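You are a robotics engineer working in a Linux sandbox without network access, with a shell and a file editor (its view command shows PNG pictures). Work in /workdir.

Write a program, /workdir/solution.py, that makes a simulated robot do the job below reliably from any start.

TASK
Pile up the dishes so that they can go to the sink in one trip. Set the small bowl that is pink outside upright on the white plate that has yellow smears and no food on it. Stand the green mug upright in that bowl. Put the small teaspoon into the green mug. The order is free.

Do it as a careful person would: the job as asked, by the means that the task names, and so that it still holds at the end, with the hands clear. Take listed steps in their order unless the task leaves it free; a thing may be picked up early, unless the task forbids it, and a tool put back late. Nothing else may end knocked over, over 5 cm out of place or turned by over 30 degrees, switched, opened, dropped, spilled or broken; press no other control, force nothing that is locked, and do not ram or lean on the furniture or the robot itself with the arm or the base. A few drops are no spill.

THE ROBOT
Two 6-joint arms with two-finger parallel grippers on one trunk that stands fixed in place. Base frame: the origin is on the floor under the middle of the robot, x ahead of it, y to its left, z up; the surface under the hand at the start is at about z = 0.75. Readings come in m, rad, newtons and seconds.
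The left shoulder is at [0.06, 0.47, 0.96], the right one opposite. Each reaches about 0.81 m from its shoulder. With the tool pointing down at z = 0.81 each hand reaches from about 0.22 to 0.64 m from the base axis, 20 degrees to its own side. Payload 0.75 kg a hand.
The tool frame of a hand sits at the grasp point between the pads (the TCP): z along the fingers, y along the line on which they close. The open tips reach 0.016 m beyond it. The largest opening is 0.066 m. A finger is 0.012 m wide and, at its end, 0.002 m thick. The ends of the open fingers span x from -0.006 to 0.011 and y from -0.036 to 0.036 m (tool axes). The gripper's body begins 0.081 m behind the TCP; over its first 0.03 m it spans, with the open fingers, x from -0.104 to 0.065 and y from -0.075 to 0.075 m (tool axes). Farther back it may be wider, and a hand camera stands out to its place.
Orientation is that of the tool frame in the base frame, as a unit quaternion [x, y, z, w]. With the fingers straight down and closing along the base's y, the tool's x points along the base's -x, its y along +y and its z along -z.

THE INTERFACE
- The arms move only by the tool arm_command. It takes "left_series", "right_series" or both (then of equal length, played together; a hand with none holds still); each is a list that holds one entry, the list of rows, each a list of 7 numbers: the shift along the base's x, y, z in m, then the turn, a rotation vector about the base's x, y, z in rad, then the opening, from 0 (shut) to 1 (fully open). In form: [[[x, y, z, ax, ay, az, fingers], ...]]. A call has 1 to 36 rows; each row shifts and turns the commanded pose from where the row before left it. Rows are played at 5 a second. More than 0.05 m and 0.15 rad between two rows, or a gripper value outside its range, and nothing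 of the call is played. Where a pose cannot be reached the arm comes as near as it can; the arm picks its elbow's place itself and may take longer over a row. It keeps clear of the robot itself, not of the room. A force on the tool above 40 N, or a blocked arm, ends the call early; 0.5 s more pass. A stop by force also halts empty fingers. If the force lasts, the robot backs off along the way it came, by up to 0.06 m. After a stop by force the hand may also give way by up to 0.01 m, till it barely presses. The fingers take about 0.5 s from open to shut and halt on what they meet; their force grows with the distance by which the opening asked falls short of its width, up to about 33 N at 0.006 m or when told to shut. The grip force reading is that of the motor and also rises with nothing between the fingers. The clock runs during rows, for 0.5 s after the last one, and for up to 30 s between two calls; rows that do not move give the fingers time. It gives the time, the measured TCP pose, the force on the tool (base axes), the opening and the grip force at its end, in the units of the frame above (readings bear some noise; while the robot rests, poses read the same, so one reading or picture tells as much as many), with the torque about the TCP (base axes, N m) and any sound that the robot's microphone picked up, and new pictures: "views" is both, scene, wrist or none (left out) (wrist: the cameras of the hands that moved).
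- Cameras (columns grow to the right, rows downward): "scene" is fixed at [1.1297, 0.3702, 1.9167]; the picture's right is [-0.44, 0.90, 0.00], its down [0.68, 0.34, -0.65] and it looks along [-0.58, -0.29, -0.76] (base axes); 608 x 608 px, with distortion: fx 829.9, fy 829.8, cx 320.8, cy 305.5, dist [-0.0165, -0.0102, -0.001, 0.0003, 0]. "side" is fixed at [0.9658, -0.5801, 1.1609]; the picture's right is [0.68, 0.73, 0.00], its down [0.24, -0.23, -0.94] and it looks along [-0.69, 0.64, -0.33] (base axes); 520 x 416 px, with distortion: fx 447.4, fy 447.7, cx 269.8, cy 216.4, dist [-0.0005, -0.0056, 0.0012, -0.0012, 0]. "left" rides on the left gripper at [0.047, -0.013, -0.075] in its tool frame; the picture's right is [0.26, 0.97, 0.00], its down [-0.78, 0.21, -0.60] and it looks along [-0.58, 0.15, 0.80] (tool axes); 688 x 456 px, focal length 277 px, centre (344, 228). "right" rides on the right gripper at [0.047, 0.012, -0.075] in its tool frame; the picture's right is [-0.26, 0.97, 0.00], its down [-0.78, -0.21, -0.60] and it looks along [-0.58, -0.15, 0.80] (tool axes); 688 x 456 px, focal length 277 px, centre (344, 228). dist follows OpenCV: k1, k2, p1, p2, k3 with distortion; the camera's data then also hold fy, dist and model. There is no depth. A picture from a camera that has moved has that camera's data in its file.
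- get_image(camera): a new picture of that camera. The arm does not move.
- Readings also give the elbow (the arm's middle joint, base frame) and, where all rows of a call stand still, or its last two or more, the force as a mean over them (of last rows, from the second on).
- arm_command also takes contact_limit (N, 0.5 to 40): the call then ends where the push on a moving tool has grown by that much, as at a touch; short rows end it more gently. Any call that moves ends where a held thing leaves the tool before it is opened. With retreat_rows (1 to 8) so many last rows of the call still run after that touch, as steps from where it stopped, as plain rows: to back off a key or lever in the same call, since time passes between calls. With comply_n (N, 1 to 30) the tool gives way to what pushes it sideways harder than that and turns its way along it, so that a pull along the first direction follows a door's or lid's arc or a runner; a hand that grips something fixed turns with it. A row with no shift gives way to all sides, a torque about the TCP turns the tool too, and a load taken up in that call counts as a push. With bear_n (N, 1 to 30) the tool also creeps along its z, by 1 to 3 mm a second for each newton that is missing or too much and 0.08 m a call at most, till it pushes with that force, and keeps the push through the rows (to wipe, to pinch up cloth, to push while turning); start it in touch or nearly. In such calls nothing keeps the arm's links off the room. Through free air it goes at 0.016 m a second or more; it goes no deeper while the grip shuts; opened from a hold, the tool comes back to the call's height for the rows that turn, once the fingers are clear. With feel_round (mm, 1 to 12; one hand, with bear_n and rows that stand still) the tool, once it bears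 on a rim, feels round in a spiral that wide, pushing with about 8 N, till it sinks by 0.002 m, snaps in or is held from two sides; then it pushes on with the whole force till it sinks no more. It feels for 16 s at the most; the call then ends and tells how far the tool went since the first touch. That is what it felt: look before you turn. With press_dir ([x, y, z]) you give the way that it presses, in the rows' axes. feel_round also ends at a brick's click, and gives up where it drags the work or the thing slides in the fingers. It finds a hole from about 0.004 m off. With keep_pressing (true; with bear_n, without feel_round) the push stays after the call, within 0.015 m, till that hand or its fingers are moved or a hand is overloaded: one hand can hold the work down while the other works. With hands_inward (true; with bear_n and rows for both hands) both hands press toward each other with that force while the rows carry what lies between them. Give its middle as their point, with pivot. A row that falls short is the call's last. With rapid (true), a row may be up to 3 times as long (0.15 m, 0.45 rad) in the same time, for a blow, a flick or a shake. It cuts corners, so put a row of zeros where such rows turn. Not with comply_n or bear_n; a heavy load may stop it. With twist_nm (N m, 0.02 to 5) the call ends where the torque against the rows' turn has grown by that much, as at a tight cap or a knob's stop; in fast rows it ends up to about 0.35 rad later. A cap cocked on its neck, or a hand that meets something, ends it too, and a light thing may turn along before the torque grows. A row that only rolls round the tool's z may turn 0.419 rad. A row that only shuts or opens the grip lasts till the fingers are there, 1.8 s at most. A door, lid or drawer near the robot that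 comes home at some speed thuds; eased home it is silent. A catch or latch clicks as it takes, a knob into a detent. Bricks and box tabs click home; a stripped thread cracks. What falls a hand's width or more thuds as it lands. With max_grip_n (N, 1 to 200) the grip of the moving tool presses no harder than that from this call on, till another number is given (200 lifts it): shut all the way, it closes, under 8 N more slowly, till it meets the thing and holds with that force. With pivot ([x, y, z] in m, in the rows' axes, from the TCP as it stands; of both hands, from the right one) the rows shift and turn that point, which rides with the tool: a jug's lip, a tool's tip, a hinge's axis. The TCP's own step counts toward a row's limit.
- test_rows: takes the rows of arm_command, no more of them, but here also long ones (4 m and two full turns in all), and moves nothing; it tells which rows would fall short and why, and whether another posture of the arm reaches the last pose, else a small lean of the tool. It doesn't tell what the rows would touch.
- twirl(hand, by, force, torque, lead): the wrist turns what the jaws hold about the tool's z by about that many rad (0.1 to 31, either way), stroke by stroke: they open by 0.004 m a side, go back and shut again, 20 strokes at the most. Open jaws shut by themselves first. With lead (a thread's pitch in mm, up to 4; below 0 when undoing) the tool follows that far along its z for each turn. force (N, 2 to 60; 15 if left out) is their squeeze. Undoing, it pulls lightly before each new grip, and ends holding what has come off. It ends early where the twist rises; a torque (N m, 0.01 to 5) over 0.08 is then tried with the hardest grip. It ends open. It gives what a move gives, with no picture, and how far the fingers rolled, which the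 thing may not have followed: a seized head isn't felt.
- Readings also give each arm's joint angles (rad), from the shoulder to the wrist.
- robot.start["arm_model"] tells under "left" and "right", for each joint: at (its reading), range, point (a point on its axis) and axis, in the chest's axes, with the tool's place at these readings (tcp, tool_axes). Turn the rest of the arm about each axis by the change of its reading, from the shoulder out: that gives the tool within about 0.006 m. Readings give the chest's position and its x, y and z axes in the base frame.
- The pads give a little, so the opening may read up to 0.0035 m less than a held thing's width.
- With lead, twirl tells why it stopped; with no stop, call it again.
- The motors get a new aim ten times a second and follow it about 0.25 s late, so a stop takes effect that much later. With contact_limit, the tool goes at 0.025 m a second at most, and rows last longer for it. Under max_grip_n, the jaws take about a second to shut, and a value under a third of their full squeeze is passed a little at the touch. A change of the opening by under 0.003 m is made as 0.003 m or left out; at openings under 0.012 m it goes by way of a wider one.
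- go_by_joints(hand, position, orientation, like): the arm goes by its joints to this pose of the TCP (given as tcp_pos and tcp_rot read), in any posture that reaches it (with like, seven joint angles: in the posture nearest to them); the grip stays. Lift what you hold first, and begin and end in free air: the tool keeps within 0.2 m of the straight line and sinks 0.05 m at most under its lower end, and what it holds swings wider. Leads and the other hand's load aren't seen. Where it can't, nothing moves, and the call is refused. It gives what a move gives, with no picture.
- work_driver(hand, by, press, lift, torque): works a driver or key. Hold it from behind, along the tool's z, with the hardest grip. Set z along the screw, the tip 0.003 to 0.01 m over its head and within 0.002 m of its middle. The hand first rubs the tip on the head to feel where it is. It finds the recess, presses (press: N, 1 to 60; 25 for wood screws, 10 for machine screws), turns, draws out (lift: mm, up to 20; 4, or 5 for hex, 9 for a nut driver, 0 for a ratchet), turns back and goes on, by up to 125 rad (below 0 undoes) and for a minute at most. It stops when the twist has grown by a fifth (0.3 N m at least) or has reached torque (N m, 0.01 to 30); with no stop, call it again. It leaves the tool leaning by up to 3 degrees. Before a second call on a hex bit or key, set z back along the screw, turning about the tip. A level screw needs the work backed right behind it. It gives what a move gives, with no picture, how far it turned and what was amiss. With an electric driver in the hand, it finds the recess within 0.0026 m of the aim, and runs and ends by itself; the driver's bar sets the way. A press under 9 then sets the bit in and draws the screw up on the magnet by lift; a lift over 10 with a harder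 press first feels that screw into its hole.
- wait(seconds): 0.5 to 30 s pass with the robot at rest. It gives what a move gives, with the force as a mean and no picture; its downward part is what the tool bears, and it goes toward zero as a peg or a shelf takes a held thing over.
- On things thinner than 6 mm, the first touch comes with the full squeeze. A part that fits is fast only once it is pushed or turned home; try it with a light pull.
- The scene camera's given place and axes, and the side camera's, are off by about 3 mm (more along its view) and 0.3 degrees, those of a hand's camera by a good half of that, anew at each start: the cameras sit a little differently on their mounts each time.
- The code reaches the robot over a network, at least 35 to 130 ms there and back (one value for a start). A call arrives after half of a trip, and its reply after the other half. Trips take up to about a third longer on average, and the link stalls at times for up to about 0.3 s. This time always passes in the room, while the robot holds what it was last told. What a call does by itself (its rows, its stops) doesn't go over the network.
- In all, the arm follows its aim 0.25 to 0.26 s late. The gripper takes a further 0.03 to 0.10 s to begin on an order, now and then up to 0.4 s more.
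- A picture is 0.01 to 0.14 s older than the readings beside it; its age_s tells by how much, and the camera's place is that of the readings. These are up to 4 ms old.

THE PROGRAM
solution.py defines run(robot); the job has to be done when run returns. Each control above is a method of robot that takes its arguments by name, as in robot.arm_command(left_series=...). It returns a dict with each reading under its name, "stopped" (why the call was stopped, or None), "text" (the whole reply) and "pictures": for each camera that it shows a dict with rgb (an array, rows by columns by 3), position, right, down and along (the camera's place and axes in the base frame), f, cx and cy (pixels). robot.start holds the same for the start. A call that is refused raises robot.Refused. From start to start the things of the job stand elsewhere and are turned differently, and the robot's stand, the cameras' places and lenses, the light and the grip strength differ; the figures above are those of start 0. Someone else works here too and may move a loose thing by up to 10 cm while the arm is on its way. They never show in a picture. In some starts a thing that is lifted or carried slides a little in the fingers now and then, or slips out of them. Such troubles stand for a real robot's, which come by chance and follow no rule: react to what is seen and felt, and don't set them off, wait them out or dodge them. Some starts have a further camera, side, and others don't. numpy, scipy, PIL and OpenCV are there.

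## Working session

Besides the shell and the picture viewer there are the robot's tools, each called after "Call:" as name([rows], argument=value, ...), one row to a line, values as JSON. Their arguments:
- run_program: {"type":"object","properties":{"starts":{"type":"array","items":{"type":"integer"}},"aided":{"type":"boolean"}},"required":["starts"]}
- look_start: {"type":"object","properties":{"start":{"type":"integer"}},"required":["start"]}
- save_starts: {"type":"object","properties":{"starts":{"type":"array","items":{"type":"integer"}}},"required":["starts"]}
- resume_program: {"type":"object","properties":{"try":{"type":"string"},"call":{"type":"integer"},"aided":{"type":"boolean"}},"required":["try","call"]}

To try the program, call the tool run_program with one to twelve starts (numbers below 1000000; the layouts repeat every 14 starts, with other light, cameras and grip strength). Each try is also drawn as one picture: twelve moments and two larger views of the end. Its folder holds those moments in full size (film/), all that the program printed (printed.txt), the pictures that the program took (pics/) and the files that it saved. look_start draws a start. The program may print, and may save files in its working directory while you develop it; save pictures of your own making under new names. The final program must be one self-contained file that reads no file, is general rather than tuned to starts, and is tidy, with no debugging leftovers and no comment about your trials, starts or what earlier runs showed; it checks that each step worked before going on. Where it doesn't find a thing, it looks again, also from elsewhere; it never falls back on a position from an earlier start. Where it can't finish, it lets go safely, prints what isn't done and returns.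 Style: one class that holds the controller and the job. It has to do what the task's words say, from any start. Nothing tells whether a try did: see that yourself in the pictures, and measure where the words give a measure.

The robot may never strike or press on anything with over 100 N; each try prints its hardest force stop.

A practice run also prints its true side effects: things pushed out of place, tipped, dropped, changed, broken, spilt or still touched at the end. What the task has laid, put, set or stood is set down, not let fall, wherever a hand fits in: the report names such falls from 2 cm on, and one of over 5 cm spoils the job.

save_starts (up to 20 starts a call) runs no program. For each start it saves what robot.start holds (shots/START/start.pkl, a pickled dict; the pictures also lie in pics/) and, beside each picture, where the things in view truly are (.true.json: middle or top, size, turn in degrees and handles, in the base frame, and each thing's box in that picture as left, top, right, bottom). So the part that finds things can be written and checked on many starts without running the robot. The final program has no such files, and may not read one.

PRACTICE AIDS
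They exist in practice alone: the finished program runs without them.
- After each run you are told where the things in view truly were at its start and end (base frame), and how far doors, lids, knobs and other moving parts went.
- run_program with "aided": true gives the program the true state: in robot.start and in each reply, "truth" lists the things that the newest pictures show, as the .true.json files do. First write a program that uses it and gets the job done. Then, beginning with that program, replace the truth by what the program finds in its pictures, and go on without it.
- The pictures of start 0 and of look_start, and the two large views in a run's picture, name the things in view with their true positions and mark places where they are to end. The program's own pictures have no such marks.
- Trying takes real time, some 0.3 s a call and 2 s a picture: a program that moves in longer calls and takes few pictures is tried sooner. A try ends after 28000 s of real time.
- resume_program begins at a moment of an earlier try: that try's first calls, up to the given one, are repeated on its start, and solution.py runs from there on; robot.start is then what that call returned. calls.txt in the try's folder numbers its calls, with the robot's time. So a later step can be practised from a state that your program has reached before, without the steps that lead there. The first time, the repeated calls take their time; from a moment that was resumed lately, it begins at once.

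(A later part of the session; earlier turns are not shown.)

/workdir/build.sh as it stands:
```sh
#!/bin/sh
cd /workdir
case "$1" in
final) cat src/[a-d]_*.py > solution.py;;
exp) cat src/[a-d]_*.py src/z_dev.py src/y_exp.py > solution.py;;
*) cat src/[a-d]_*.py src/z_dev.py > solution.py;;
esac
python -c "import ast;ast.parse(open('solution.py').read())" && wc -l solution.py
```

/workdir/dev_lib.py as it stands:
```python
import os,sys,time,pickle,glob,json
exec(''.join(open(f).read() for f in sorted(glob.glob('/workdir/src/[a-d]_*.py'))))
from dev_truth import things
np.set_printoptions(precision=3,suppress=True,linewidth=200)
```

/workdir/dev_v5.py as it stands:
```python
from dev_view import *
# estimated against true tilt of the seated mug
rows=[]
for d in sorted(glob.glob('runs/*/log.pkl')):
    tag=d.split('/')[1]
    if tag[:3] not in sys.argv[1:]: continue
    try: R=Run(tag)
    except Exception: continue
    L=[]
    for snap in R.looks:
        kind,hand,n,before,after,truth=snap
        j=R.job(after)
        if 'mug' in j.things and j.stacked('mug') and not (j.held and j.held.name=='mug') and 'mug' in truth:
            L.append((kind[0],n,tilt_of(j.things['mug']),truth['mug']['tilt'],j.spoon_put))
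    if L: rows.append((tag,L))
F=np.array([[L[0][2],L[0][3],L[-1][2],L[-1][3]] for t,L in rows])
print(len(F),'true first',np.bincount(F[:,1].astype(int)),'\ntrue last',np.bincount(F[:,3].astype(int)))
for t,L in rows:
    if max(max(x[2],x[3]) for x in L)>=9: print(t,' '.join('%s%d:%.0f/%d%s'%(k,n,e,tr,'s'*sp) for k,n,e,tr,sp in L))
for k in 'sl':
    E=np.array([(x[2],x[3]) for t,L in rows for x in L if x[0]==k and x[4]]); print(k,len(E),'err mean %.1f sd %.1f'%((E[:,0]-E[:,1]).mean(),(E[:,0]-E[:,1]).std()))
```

Call:
run_program(starts=[228,231,114,96,125,118,95,98], aided=true)

```text
start 228: the program ran to its end; ended at 225 s after 156 calls; force stops 0; side effects: none; picture: runs/047_start228/film.png
truly, at the start (base frame, m): small bowl middle [0.412, 0.218, 0.781], turned 51.0 degrees; curry plate middle [0.35, -0.026, 0.764], turned 2.0 degrees; mug middle [0.589, 0.112, 0.797], turned -91.0 degrees; teaspoon middle [0.541, -0.087, 0.757], turned -175.0 degrees; toothpick holder middle [0.279, -0.261, 0.764], turned -46.0 degrees; tumbler middle [0.53, 0.395, 0.796], turned -90.0 degrees; holder cap middle [0.254, -0.284, 0.764], turned -49.0 degrees; mug middle [0.665, 0.375, 0.797], turned 110.0 degrees
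truly, at the end (base frame, m): small bowl middle [0.349, -0.03, 0.786], turned 18.0 degrees; curry plate middle [0.35, -0.026, 0.764], turned 2.0 degrees; mug middle [0.344, -0.038, 0.821], turned -123.0 degrees; teaspoon middle [0.349, -0.003, 0.842], turned -78.0 degrees; jug lid middle [0.482, -0.502, 0.97], turned 28.0 degrees; water jug middle [0.46, -0.514, 0.859], turned 28.0 degrees; yoghurt plate middle [0.296, -0.605, 0.764], turned -15.0 degrees; jug lid middle [0.551, -0.67, 0.997], turned 2.0 degrees; holder cap middle [0.254, -0.284, 0.764], turned -49.0 degrees; toothpick holder middle [0.279, -0.261, 0.764], turned -46.0 degrees; tumbler middle [0.53, 0.395, 0.796], turned -90.0 degrees; water jug middle [0.529, -0.671, 0.869], turned 2.0 degrees
                                                                                                                                                                                                                                                                                                                                                                                                                                                                                                                                                                                                                                                                                                                                                                                                                                                                                                                                                                                                                                                                                                                                                                                                                                                                                                                                                                                                                                                                                                                                                                                                                                                                                       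                                                                                                                                                                                                                                                                                                                                                                                                                                                                                                                                                                                                                                                                                                                                                                                                                                   
TILTS {'b': 0, 'p': 0, 'm': 3, 's': 64}
END calls 156 clock 224.6 cpu 19

start 231: the program ran to its end; ended at 171 s after 109 calls; force stops 0; side effects: none; picture: runs/047_start231/film.png
truly, at the start (base frame, m): small bowl middle [0.257, 0.155, 0.781], turned 170.0 degrees; curry plate middle [0.286, -0.118, 0.764], turned -103.0 degrees; mug middle [0.519, 0.141, 0.797], turned 76.0 degrees; teaspoon middle [0.576, -0.16, 0.757], turned -46.0 degrees; toothpick holder middle [0.279, -0.311, 0.764], turned -46.0 degrees; holder cap middle [0.255, -0.334, 0.764], turned -49.0 degrees
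truly, at the end (base frame, m): small bowl middle [0.285, -0.124, 0.786], turned -173.0 degrees; curry plate middle [0.286, -0.118, 0.764], turned -103.0 degrees; mug middle [0.288, -0.116, 0.821], turned 61.0 degrees; teaspoon middle [0.279, -0.143, 0.841], turned 140.0 degrees; jug lid middle [0.482, -0.552, 0.97], turned 28.0 degrees; water jug middle [0.46, -0.564, 0.859], turned 28.0 degrees; holder cap middle [0.255, -0.334, 0.764], turned -49.0 degrees; toothpick holder middle [0.279, -0.311, 0.764], turned -46.0 degrees; yoghurt plate middle [0.296, -0.655, 0.764], turned -15.0 degrees; jug lid middle [0.551, -0.72, 0.997], turned 2.0 degrees
                                                                                                                                                                                                                                                                                                                                                                                                                                                                                                                                                                                                                                                                                                                                                                                                                                                                                                                                                                                                                                                                                                                                                                                                                                                                                                                                                                                                                                                                                                                                                                                                                                                                                                                                                                                                          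                                                                                                                                                                                                                                                                                                                                                                                                                                                                                                                                                                                                                                                                                                                
TILTS {'b': 0, 'p': 0, 'm': 7, 's': 95}
END calls 109 clock 171.0 cpu 14

start 114: the program ran to its end; ended at 222 s after 147 calls; force stops 0; side effects: none; picture: runs/047_start114/film.png
truly, at the start (base frame, m): small bowl middle [0.35, 0.037, 0.781], turned 40.0 degrees; curry plate middle [0.296, -0.202, 0.764], turned 100.0 degrees; mug middle [0.467, 0.056, 0.797], turned 86.0 degrees; teaspoon middle [0.617, -0.111, 0.757], turned -156.0 degrees; tumbler middle [0.48, 0.295, 0.796], turned -90.0 degrees; bread crumb middle [0.56, 0.15, 0.752], turned -90.0 degrees; mug middle [0.615, 0.275, 0.797], turned 110.0 degrees; toothpick holder middle [0.229, -0.361, 0.764], turned -46.0 degrees; holder cap middle [0.204, -0.384, 0.764], turned -49.0 degrees
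truly, at the end (base frame, m): small bowl middle [0.301, -0.197, 0.786], turned 60.0 degrees; curry plate middle [0.296, -0.202, 0.764], turned 100.0 degrees; mug middle [0.303, -0.186, 0.82], turned 80.0 degrees; teaspoon middle [0.301, -0.217, 0.835], turned 129.0 degrees; jug lid middle [0.432, -0.602, 0.97], turned 28.0 degrees; water jug middle [0.41, -0.614, 0.859], turned 28.0 degrees; holder cap middle [0.204, -0.384, 0.764], turned -49.0 degrees; toothpick holder middle [0.229, -0.361, 0.764], turned -46.0 degrees; jug lid middle [0.501, -0.77, 0.997], turned 2.0 degrees; yoghurt plate middle [0.246, -0.705, 0.764], turned -15.0 degrees; tumbler middle [0.48, 0.295, 0.796], turned -90.0 degrees; water jug middle [0.479, -0.771, 0.869], turned 2.0 degrees
                                                                                                                                                                                                                                                                                                                                                                                                                                                                                                                                                                                                                                                                                                                                                                                                                                                                                                                                                                                                                                                                                                                                                                                                                                                                                                                                                                                                                                                                                                                                                                                                                                                                                      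                                                                                                                                                                                                                                                                                                                                                                                                                                                                                                                                                                                                                                                                                                                                                                                                                                    
TILTS {'b': 0, 'p': 0, 'm': 9, 's': 60}
END calls 147 clock 221.5 cpu 19

start 96: the program ran to its end; ended at 233 s after 163 calls; force stops 0; side effects: none; picture: runs/047_start96/film.png
truly, at the start (base frame, m): small bowl middle [0.432, 0.154, 0.781], turned 103.0 degrees; curry plate middle [0.291, -0.086, 0.764], turned -72.0 degrees; mug middle [0.517, -0.064, 0.797], turned -84.0 degrees; teaspoon middle [0.653, -0.121, 0.757], turned -19.0 degrees; toothpick holder middle [0.279, -0.311, 0.764], turned -46.0 degrees; holder cap middle [0.255, -0.334, 0.764], turned -49.0 degrees; tumbler middle [0.53, 0.345, 0.796], turned -90.0 degrees; bread crumb middle [0.61, 0.2, 0.752], turned -90.0 degrees; bread crumb middle [0.617, 0.211, 0.752], turned 10.0 degrees
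truly, at the end (base frame, m): small bowl middle [0.291, -0.079, 0.786], turned 45.0 degrees; curry plate middle [0.291, -0.086, 0.764], turned -72.0 degrees; mug middle [0.295, -0.085, 0.821], turned -66.0 degrees; teaspoon middle [0.267, -0.074, 0.84], turned -33.0 degrees; jug lid middle [0.482, -0.552, 0.97], turned 28.0 degrees; water jug middle [0.46, -0.564, 0.859], turned 28.0 degrees; holder cap middle [0.255, -0.334, 0.764], turned -49.0 degrees; toothpick holder middle [0.279, -0.311, 0.764], turned -46.0 degrees; yoghurt plate middle [0.296, -0.655, 0.764], turned -15.0 degrees; jug lid middle [0.551, -0.72, 0.997], turned 2.0 degrees; tumbler middle [0.53, 0.345, 0.796], turned -90.0 degrees
                                                                                                                                                                                                                                                                                                                                                                                                                                                                                                                                                                                                                                                                                                                                                                                                                                                                                                                                                                                                                                                                                                                                                                                                                                                                                                                                                                                                                                                                                                                                                                                                                                                                                                                                                  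                                                                                                                                                                                                                                                                                                                                                                                                                                                                                                                                                                                                                                                                                                                                                                        
TILTS {'b': 0, 'p': 0, 'm': 6, 's': 61}
END calls 163 clock 232.5 cpu 22

start 125: the program ran to its end; ended at 229 s after 151 calls; force stops 0; side effects: none; picture: runs/047_start125/film.png
truly, at the start (base frame, m): small bowl middle [0.342, 0.226, 0.781], turned 90.0 degrees; curry plate middle [0.335, -0.065, 0.764], turned -178.0 degrees; mug middle [0.58, 0.105, 0.797], turned -122.0 degrees; teaspoon middle [0.625, -0.204, 0.757], turned -177.0 degrees; toothpick holder middle [0.279, -0.311, 0.764], turned -46.0 degrees; holder cap middle [0.254, -0.334, 0.764], turned -49.0 degrees; tumbler middle [0.53, 0.345, 0.796], turned -90.0 degrees
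truly, at the end (base frame, m): small bowl middle [0.335, -0.066, 0.786], turned 71.0 degrees; curry plate middle [0.335, -0.065, 0.764], turned -178.0 degrees; mug middle [0.327, -0.069, 0.821], turned -163.0 degrees; teaspoon middle [0.348, -0.041, 0.843], turned -99.0 degrees; jug lid middle [0.482, -0.552, 0.97], turned 28.0 degrees; water jug middle [0.46, -0.564, 0.859], turned 28.0 degrees; holder cap middle [0.254, -0.334, 0.764], turned -49.0 degrees; toothpick holder middle [0.279, -0.311, 0.764], turned -46.0 degrees; yoghurt plate middle [0.296, -0.655, 0.764], turned -15.0 degrees; jug lid middle [0.551, -0.72, 0.997], turned 2.0 degrees; tumbler middle [0.53, 0.345, 0.796], turned -90.0 degrees
                                                                                                                                                                                                                                                                                                                                                                                                                                                                                                                                                                                                                                                                                                                                                                                                                                                                                                                                                                                                                                                                                                                                                                                                                                                                                                                                                                                                                                                                                                                                                                                                                                                                                                                                               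                                                                                                                                                                                                                                                                                                                                                                                                                                                                                                                                                                                                                                                                                                                                                                           
TILTS {'b': 0, 'p': 0, 'm': 8, 's': 62}
END calls 151 clock 228.5 cpu 18

start 118: the program ran to its end; ended at 320 s after 222 calls; force stops 0; side effects: none; picture: runs/047_start118/film.png
truly, at the start (base frame, m): small bowl middle [0.33, 0.241, 0.781], turned 34.0 degrees; curry plate middle [0.288, -0.006, 0.764], turned -61.0 degrees; mug middle [0.659, 0.148, 0.797], turned 59.0 degrees; teaspoon middle [0.577, -0.072, 0.757], turned -107.0 degrees; toothpick holder middle [0.279, -0.211, 0.764], turned -46.0 degrees; holder cap middle [0.254, -0.234, 0.764], turned -49.0 degrees; tumbler middle [0.53, 0.445, 0.796], turned -90.0 degrees; bread crumb middle [0.61, 0.3, 0.752], turned -90.0 degrees; jug lid middle [0.482, -0.452, 0.97], turned 28.0 degrees; mug middle [0.665, 0.425, 0.797], turned 110.0 degrees; chicken scrap middle [0.63, -0.282, 0.765], turned -117.0 degrees
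truly, at the end (base frame, m): small bowl middle [0.284, -0.008, 0.786], turned 21.0 degrees; curry plate middle [0.288, -0.006, 0.764], turned -61.0 degrees; mug middle [0.292, -0.014, 0.821], turned -41.0 degrees; teaspoon middle [0.266, 0.006, 0.838], turned -54.0 degrees; jug lid middle [0.482, -0.452, 0.97], turned 28.0 degrees; water jug middle [0.46, -0.464, 0.859], turned 28.0 degrees; yoghurt plate middle [0.296, -0.555, 0.764], turned -15.0 degrees; jug lid middle [0.551, -0.62, 0.997], turned 2.0 degrees; holder cap middle [0.254, -0.234, 0.764], turned -49.0 degrees; water jug middle [0.529, -0.621, 0.869], turned 2.0 degrees; tumbler middle [0.53, 0.445, 0.796], turned -90.0 degrees; toothpick holder middle [0.279, -0.211, 0.764], turned -46.0 degrees
                                                                                                                                                                                                                                                                                                                                                                                                                                                                                                                                                                                                                                                                                                                                                                                                                                                                                                                                                                                                                                                                                                                                                                                                                                                                                                                                                                                                                                                                                                                                                                                                                                                                                     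                                                                                                                                                                                                                                                                                                                                                                                                                                                                                                                                                                                                                                                                                                                                                                                                                                     
TILTS {'b': 0, 'p': 0, 'm': 4, 's': 63}
END calls 222 clock 320.2 cpu 25

start 95: the program ran to its end; ended at 164 s after 114 calls; force stops 0; side effects: none; picture: runs/047_start95/film.png
truly, at the start (base frame, m): small bowl middle [0.422, 0.145, 0.781], turned 34.0 degrees; curry plate middle [0.301, -0.099, 0.764], turned 79.0 degrees; mug middle [0.643, 0.088, 0.797], turned -134.0 degrees; teaspoon middle [0.529, -0.125, 0.757], turned 50.0 degrees; toothpick holder middle [0.279, -0.261, 0.764], turned -46.0 degrees; holder cap middle [0.255, -0.284, 0.764], turned -49.0 degrees
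truly, at the end (base frame, m): small bowl middle [0.306, -0.104, 0.786], turned 17.0 degrees; curry plate middle [0.301, -0.099, 0.764], turned 79.0 degrees; mug middle [0.299, -0.1, 0.822], turned 143.0 degrees; teaspoon middle [0.319, -0.127, 0.843], turned 125.0 degrees; jug lid middle [0.482, -0.502, 0.97], turned 28.0 degrees; water jug middle [0.46, -0.514, 0.859], turned 28.0 degrees; yoghurt plate middle [0.296, -0.605, 0.764], turned -15.0 degrees; jug lid middle [0.551, -0.67, 0.997], turned 2.0 degrees; holder cap middle [0.255, -0.284, 0.764], turned -49.0 degrees; toothpick holder middle [0.279, -0.261, 0.764], turned -46.0 degrees; water jug middle [0.529, -0.671, 0.869], turned 2.0 degrees; tumbler middle [0.53, 0.395, 0.796], turned -90.0 degrees
                                                                                                                                                                                                                                                                                                                                                                                                                                                                                                                                                                                                                                                                                                                                                                                                                                                                                                                                                                                                                                                                                                                                                                                                                                                                                                                                                                                                                                                                                                                                                                                                                                                                                       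                                                                                                                                                                                                                                                                                                                                                                                                                                                                                                                                                                                                                                                                                                                                                                                                                                  
TILTS {'b': 0, 'p': 0, 'm': 3, 's': 120}
END calls 114 clock 163.8 cpu 16

start 98: the program ran to its end; ended at 225 s after 149 calls; force stops 1, the hardest at 40 N; side effects: none; picture: runs/047_start98/film.png
truly, at the start (base frame, m): small bowl middle [0.427, 0.224, 0.781], turned -115.0 degrees; curry plate middle [0.292, -0.047, 0.764], turned 93.0 degrees; mug middle [0.492, 0.008, 0.797], turned -168.0 degrees; teaspoon middle [0.644, -0.107, 0.757], turned -123.0 degrees; toothpick holder middle [0.279, -0.261, 0.764], turned -46.0 degrees; holder cap middle [0.255, -0.284, 0.764], turned -49.0 degrees; tumbler middle [0.53, 0.395, 0.796], turned -90.0 degrees
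truly, at the end (base frame, m): small bowl middle [0.298, -0.05, 0.786], turned -163.0 degrees; curry plate middle [0.292, -0.047, 0.764], turned 93.0 degrees; mug middle [0.29, -0.05, 0.821], turned 173.0 degrees; teaspoon middle [0.33, -0.055, 0.847], turned 170.0 degrees; jug lid middle [0.482, -0.502, 0.97], turned 28.0 degrees; water jug middle [0.46, -0.514, 0.859], turned 28.0 degrees; yoghurt plate middle [0.296, -0.605, 0.764], turned -15.0 degrees; jug lid middle [0.551, -0.67, 0.997], turned 2.0 degrees; holder cap middle [0.255, -0.284, 0.764], turned -49.0 degrees; toothpick holder middle [0.279, -0.261, 0.764], turned -46.0 degrees; tumbler middle [0.53, 0.395, 0.796], turned -90.0 degrees; water jug middle [0.529, -0.671, 0.869], turned 2.0 degrees
                                                                                                                                                                                                                                                                                                                                                                                                                                                                                                                                                                                                                                                                                                                                                                                                                                                                                                                                                                                                                                                                                                                                                                                                                                                                                                                                                                                                                                                                                                                                                                                                                                                                                       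                                                                                                                                                                                                                                                                                                                                                                                                                                                                                                                                                                                                                                                                                                                                                                                                                                   
TILTS {'b': 0, 'p': 0, 'm': 6, 's': 72}
END calls 149 clock 225.0 cpu 19
```

```bash
cd /workdir && cat chk.sh; ./chk.sh 047; python dev_v5.py 047
```

```text
#!/bin/sh
# troubles, stops and shortfalls of a run
cd /workdir
grep -H -E "Trouble|STOPPED|Not done|Traceback" runs/$1_*/printed.txt | sed 's/runs.//; s/.printed.txt//' | cut -c1-150
python - $1 <<'P'
import pickle,glob,re,sys
for f in sorted(glob.glob(f'runs/{sys.argv[1]}_*/log.pkl')):
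    log,snaps=pickle.load(open(f,'rb'))
    hits=[(n,k[:5],re.sub(r'row \d+:? ?','',v)[:70]) for n,name,kw,rep in log for k,v in rep.items() if 'out of reach' in k]
    if hits: print(f[5:-8],len(hits),hits[:2])
P
047_start118:Trouble: the fingers do not get round the spoon
047_start118:173 STOPPED stopped in row 14 (right hand): the held thing left the tool; the comm
047_start118:Trouble: the right arm was stopped: stopped in row 14 (right hand): the held thing left the tool; the commanded pose is now the measured 
047_start98:123 STOPPED stopped in row 2 (left hand): the force on the tool passed its limit a
8 true first [0 0 1 2 1 0 2 0 0 1 1] 
true last [0 0 0 2 1 0 2 1 1 1]
047_start114 s70:5/9 l87:5/9 l91:5/9 l94:4/9 s103:6/9 l105:6/9 l124:6/9 l128:6/9 l132:6/9 l135:6/9 s142:5/9s l144:7/9s
047_start96 s79:6/10 l81:6/10 l99:6/10 l103:6/10 l107:6/10 l111:6/10 s118:10/13s l120:10/13s l124:10/13s l127:9/13s l132:9/13s s158:4/6s l160:5/6s
s 9 err mean -2.4 sd 1.2
l 12 err mean -2.2 sd 1.1
```

```bash
cd /workdir && ./build.sh final && awk 'length>120 {print FILENAME":"FNR": "length}' src/[a-d]_*.py | wc -l; awk 'length>120 {print FILENAME":"FNR": "$0}' src/[a-d]_*.py; python -m pyflakes solution.py 2>&1 | head; python - <<'E'
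import ast,re
s=open('/workdir/solution.py').read(); t=ast.parse(s)
names=[n.name for n in ast.walk(t) if isinstance(n,ast.FunctionDef)]+[x.id for n in t.body if isinstance(n,ast.Assign) for tt in n.targets for x in ast.walk(tt) if isinstance(x,ast.Name)]
print([n for n in names if len(re.findall(r'\b'+n+r'\b',s))<2])
print([a for a in set(re.findall(r'self\.(\w+)',s)) if len(re.findall(r'self\.'+a+r'\b',s))<2 and 'def '+a not in s])
print(re.findall(r'.*in_wrist.*|.*seen\.hand.*',s))
E
```

```text
1591 solution.py
32
src/a_head.py:27:     'plate': SimpleNamespace(colour='dark', ring=0.0905, rim=0.0245, radius=0.0925, height=0.028, floor=0.005, wall=None),
src/a_head.py:28:     'bowl': SimpleNamespace(colour='pink', ring=0.0655, rim=0.0605, radius=0.0675, height=0.062, floor=0.018, wall=np.array(
src/a_head.py:29:         [[0.008, 0.031], [0.014, 0.040], [0.022, 0.048], [0.030, 0.055], [0.040, 0.061], [0.050, 0.065], [0.061, 0.067]])),
src/a_head.py:30:     'mug': SimpleNamespace(colour='green', ring=0.0363, rim=0.0935, radius=0.039, height=0.095, floor=0.010, wall=np.array(
src/b_vision.py:74:     return SimpleNamespace(**{**vars(view), 'open_to': {colour: mask & ~hidden for colour, mask in view.open_to.items()}})
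src/b_vision.py:256:     index = pixel_index(view, project(view, placed(frame, np.c_[spots, np.interp(radius, (0.05, 0.07), (0.008, 0.025))])))
src/b_vision.py:382:     return frames(searched(lambda x, slack: score(frames(x), slack), np.zeros(len(spreads)), np.diag(np.square(spreads))))
src/b_vision.py:386:     """The spoon's pose near a guess, either way round, as a close view shows it, or None if its outline does not show."""
src/b_vision.py:392:     frame = max((best_pose(score, lambda x: guess @ stepped(x), spreads) for guess in guesses), key=lambda fit: score(fit, 2))
src/b_vision.py:432:                           lambda x: guess @ pinch @ stepped(np.clip(x, -2.5 * spreads, 2.5 * spreads)) @ np.linalg.inv(pinch),
src/b_vision.py:441:     """The pose of a spoon that, seen from above, runs as a thin strip from the mug's floor up across its plain inside, or None."""
src/b_vision.py:474:     found = [refined(view, name, frame, LEVEL) for frame, _ in best_poses(view, name, on_level(area, 0.005, height), 0.005)]
src/b_vision.py:496:     return np.reshape([[*frame[:2, 3], radius, TABLE + height] for frames, radius, height in kinds for frame in frames], (-1, 4)), view
src/b_vision.py:511:     return (points[..., 2] < TABLE + 0.125) & ((pixels < 15) | (pixels > np.subtract(view.clear.shape[::-1], 15))).any(-1)
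src/c_arms.py:127:         parts = np.array([[0.0, 0.0, ROUND[name].height, ROUND[name].radius]] + [[0.06, 0.0, 0.088, 0.018]] * (name == 'mug'))
src/c_arms.py:175:     side, pitch, flip = grid(circle(24) if name == 'bowl' else circle(24)[4:-3], np.r_[0, slants, -slants], (0.0, np.pi)).T
src/c_arms.py:180:     tools = pose(rotation=about('z', side)) @ rim @ pose(-depth[:, None] * UP, about('y', pitch) @ about('z', flip)) @ down
src/d_job.py:37:             self.joints[hand] = np.array(reply[hand + '_joint angles'])[[0, 1, 3, 4, 5, 6]] * (side, 1, 1, side, 1, side)
src/d_job.py:98:             if max(np.linalg.norm(goal[:3, 3] - tool[:3, 3]), 0.12 * np.linalg.norm(turn_between(tool, goal))) < tolerance:
src/d_job.py:136:             self.checks[hand][1:] or self.checks[hand], key=lambda check: np.linalg.norm((check[0] - joints) * (1, 1, 1, 1, 1, 0.2)))
src/d_job.py:162:         view = make_view(self.robot.get_image(camera=camera)['pictures'][camera], self.casts.get(camera), camera in HANDS)
src/d_job.py:199:             found = [frame for frame in found for yellow, food in [plate_marks(view, frame)] if yellow > 0.02 and food < 0.1]
src/d_job.py:217:             return sum(2 * evidence(view, 'mug', frames, slack) if view.on_hand else evidence(view, 'mug', frames, slack // 2)
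src/d_job.py:220:         found = best_pose(score, lambda x: nudged(seat @ middle, x) @ np.linalg.inv(middle), (0.002, 0.002, 0.001, 0.2, 0.2, 1e-5))
src/d_job.py:244:             if score > least and all(np.abs(frame - false).max() > 0.15 or apart(frame, false) > 0.01 for false in self.false_spoons):
src/d_job.py:285:             slide = searched(lambda x, slack: evidence(wrist, held.name, nudged(np.eye(4), x) @ held.pose, slack, mount),
src/d_job.py:313:             views = [(camera, name, self.uncovered(view, name)) for camera, view in (('scene', scene), (hand, wrist)) for name in names]
src/d_job.py:314:             return [(camera, name, view) for camera, name, view in views if shows(view, name, self.things[name], slack=4)]
src/d_job.py:337:             self.checked_at[hand], self.error[hand], self.doubt[hand] = self.joints[hand], error + x[:6], covariance[:6, :6]
src/d_job.py:479:                 if apart(self.things[name], planned) > 0.03 or np.linalg.norm(turn_between(self.things[name], planned)) > 0.3:
src/d_job.py:667:             if seen and (self.note_spoon(seen.wrist, area) if name == 'spoon' else self.relocate(seen.wrist, name, area, 0.3)):
src/d_job.py:739:             print(f'Not done: the {name} was not seen in its place {"on" if name == "bowl" else "in"} the {SUPPORT[name]}.')
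python3.13: No module named pyflakes
['__init__']
[]
['                               in_wrist={name for camera, name, _ in seen if camera == hand})']
```

```bash
cd /workdir && cp -r src bak/src_047 && sed -n 268,290p src/d_job.py && grep -n "in_wrist\|seen.hand\|\.anywhere" src/*.py dev_view.py
```

```text
        if not self.note_spoon(free, SPOON_AREA) and known is not None and not self.spoon_put:
            self.note_spoon(free, around(known, 0.07), 0.2)

    def look(self, hand):
        """Fit the hand's true pose, what it holds and what stands around to the scene
        picture and the hand's own. Gives, for each camera, the round things it bears out."""
        scene, wrist = self.snap('scene'), self.snap(hand)
        read, mount = forward(hand, self.joints[hand]), wrist.mount
        moved = np.abs(self.joints[hand] - self.checked_at[hand]).max()
        doubt = self.doubt[hand] + np.diag(np.square([min(0.001 + 0.006 * moved, 0.006)] * 3
                                                     + [min(0.01 + 0.03 * moved, 0.035)] * 3))
        error, held = self.error[hand], self.held if self.held and self.held.name in ROUND else None

        background = wrist
        if held:
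            downward = np.r_[-read[2, :3] * (1, 0, 1) * SLIDE[held.name], 0.0, 0.0, 0.0]
            in_hand = np.diag(np.square([0.003, 0.002, 0.003, 0.08, 0.08, 0.05])) + np.outer(downward, downward)
            slide = searched(lambda x, slack: evidence(wrist, held.name, nudged(np.eye(4), x) @ held.pose, slack, mount),
                             np.zeros(6), in_hand)
            self.things[held.name] = nudged(read, error) @ nudged(np.eye(4), slide) @ held.pose
            background = behind(wrist, {held.name: self.things[held.name]}, 4)

        for name, frame in self.standing().items():
src/d_job.py:346:                               in_wrist={name for camera, name, _ in seen if camera == hand})
src/d_job.py:497:        elif name in self.look(hand).anywhere:
src/d_job.py:592:            if support and support not in seen.anywhere:
src/z_dev.py:64:        self.show('look %s S:%s W:%s e%s r%s g%.4f' % (hand[0], ''.join(sorted(x[0] for x in seen.anywhere)), ''.join(sorted(x[0] for x in seen.in_wrist)),
```

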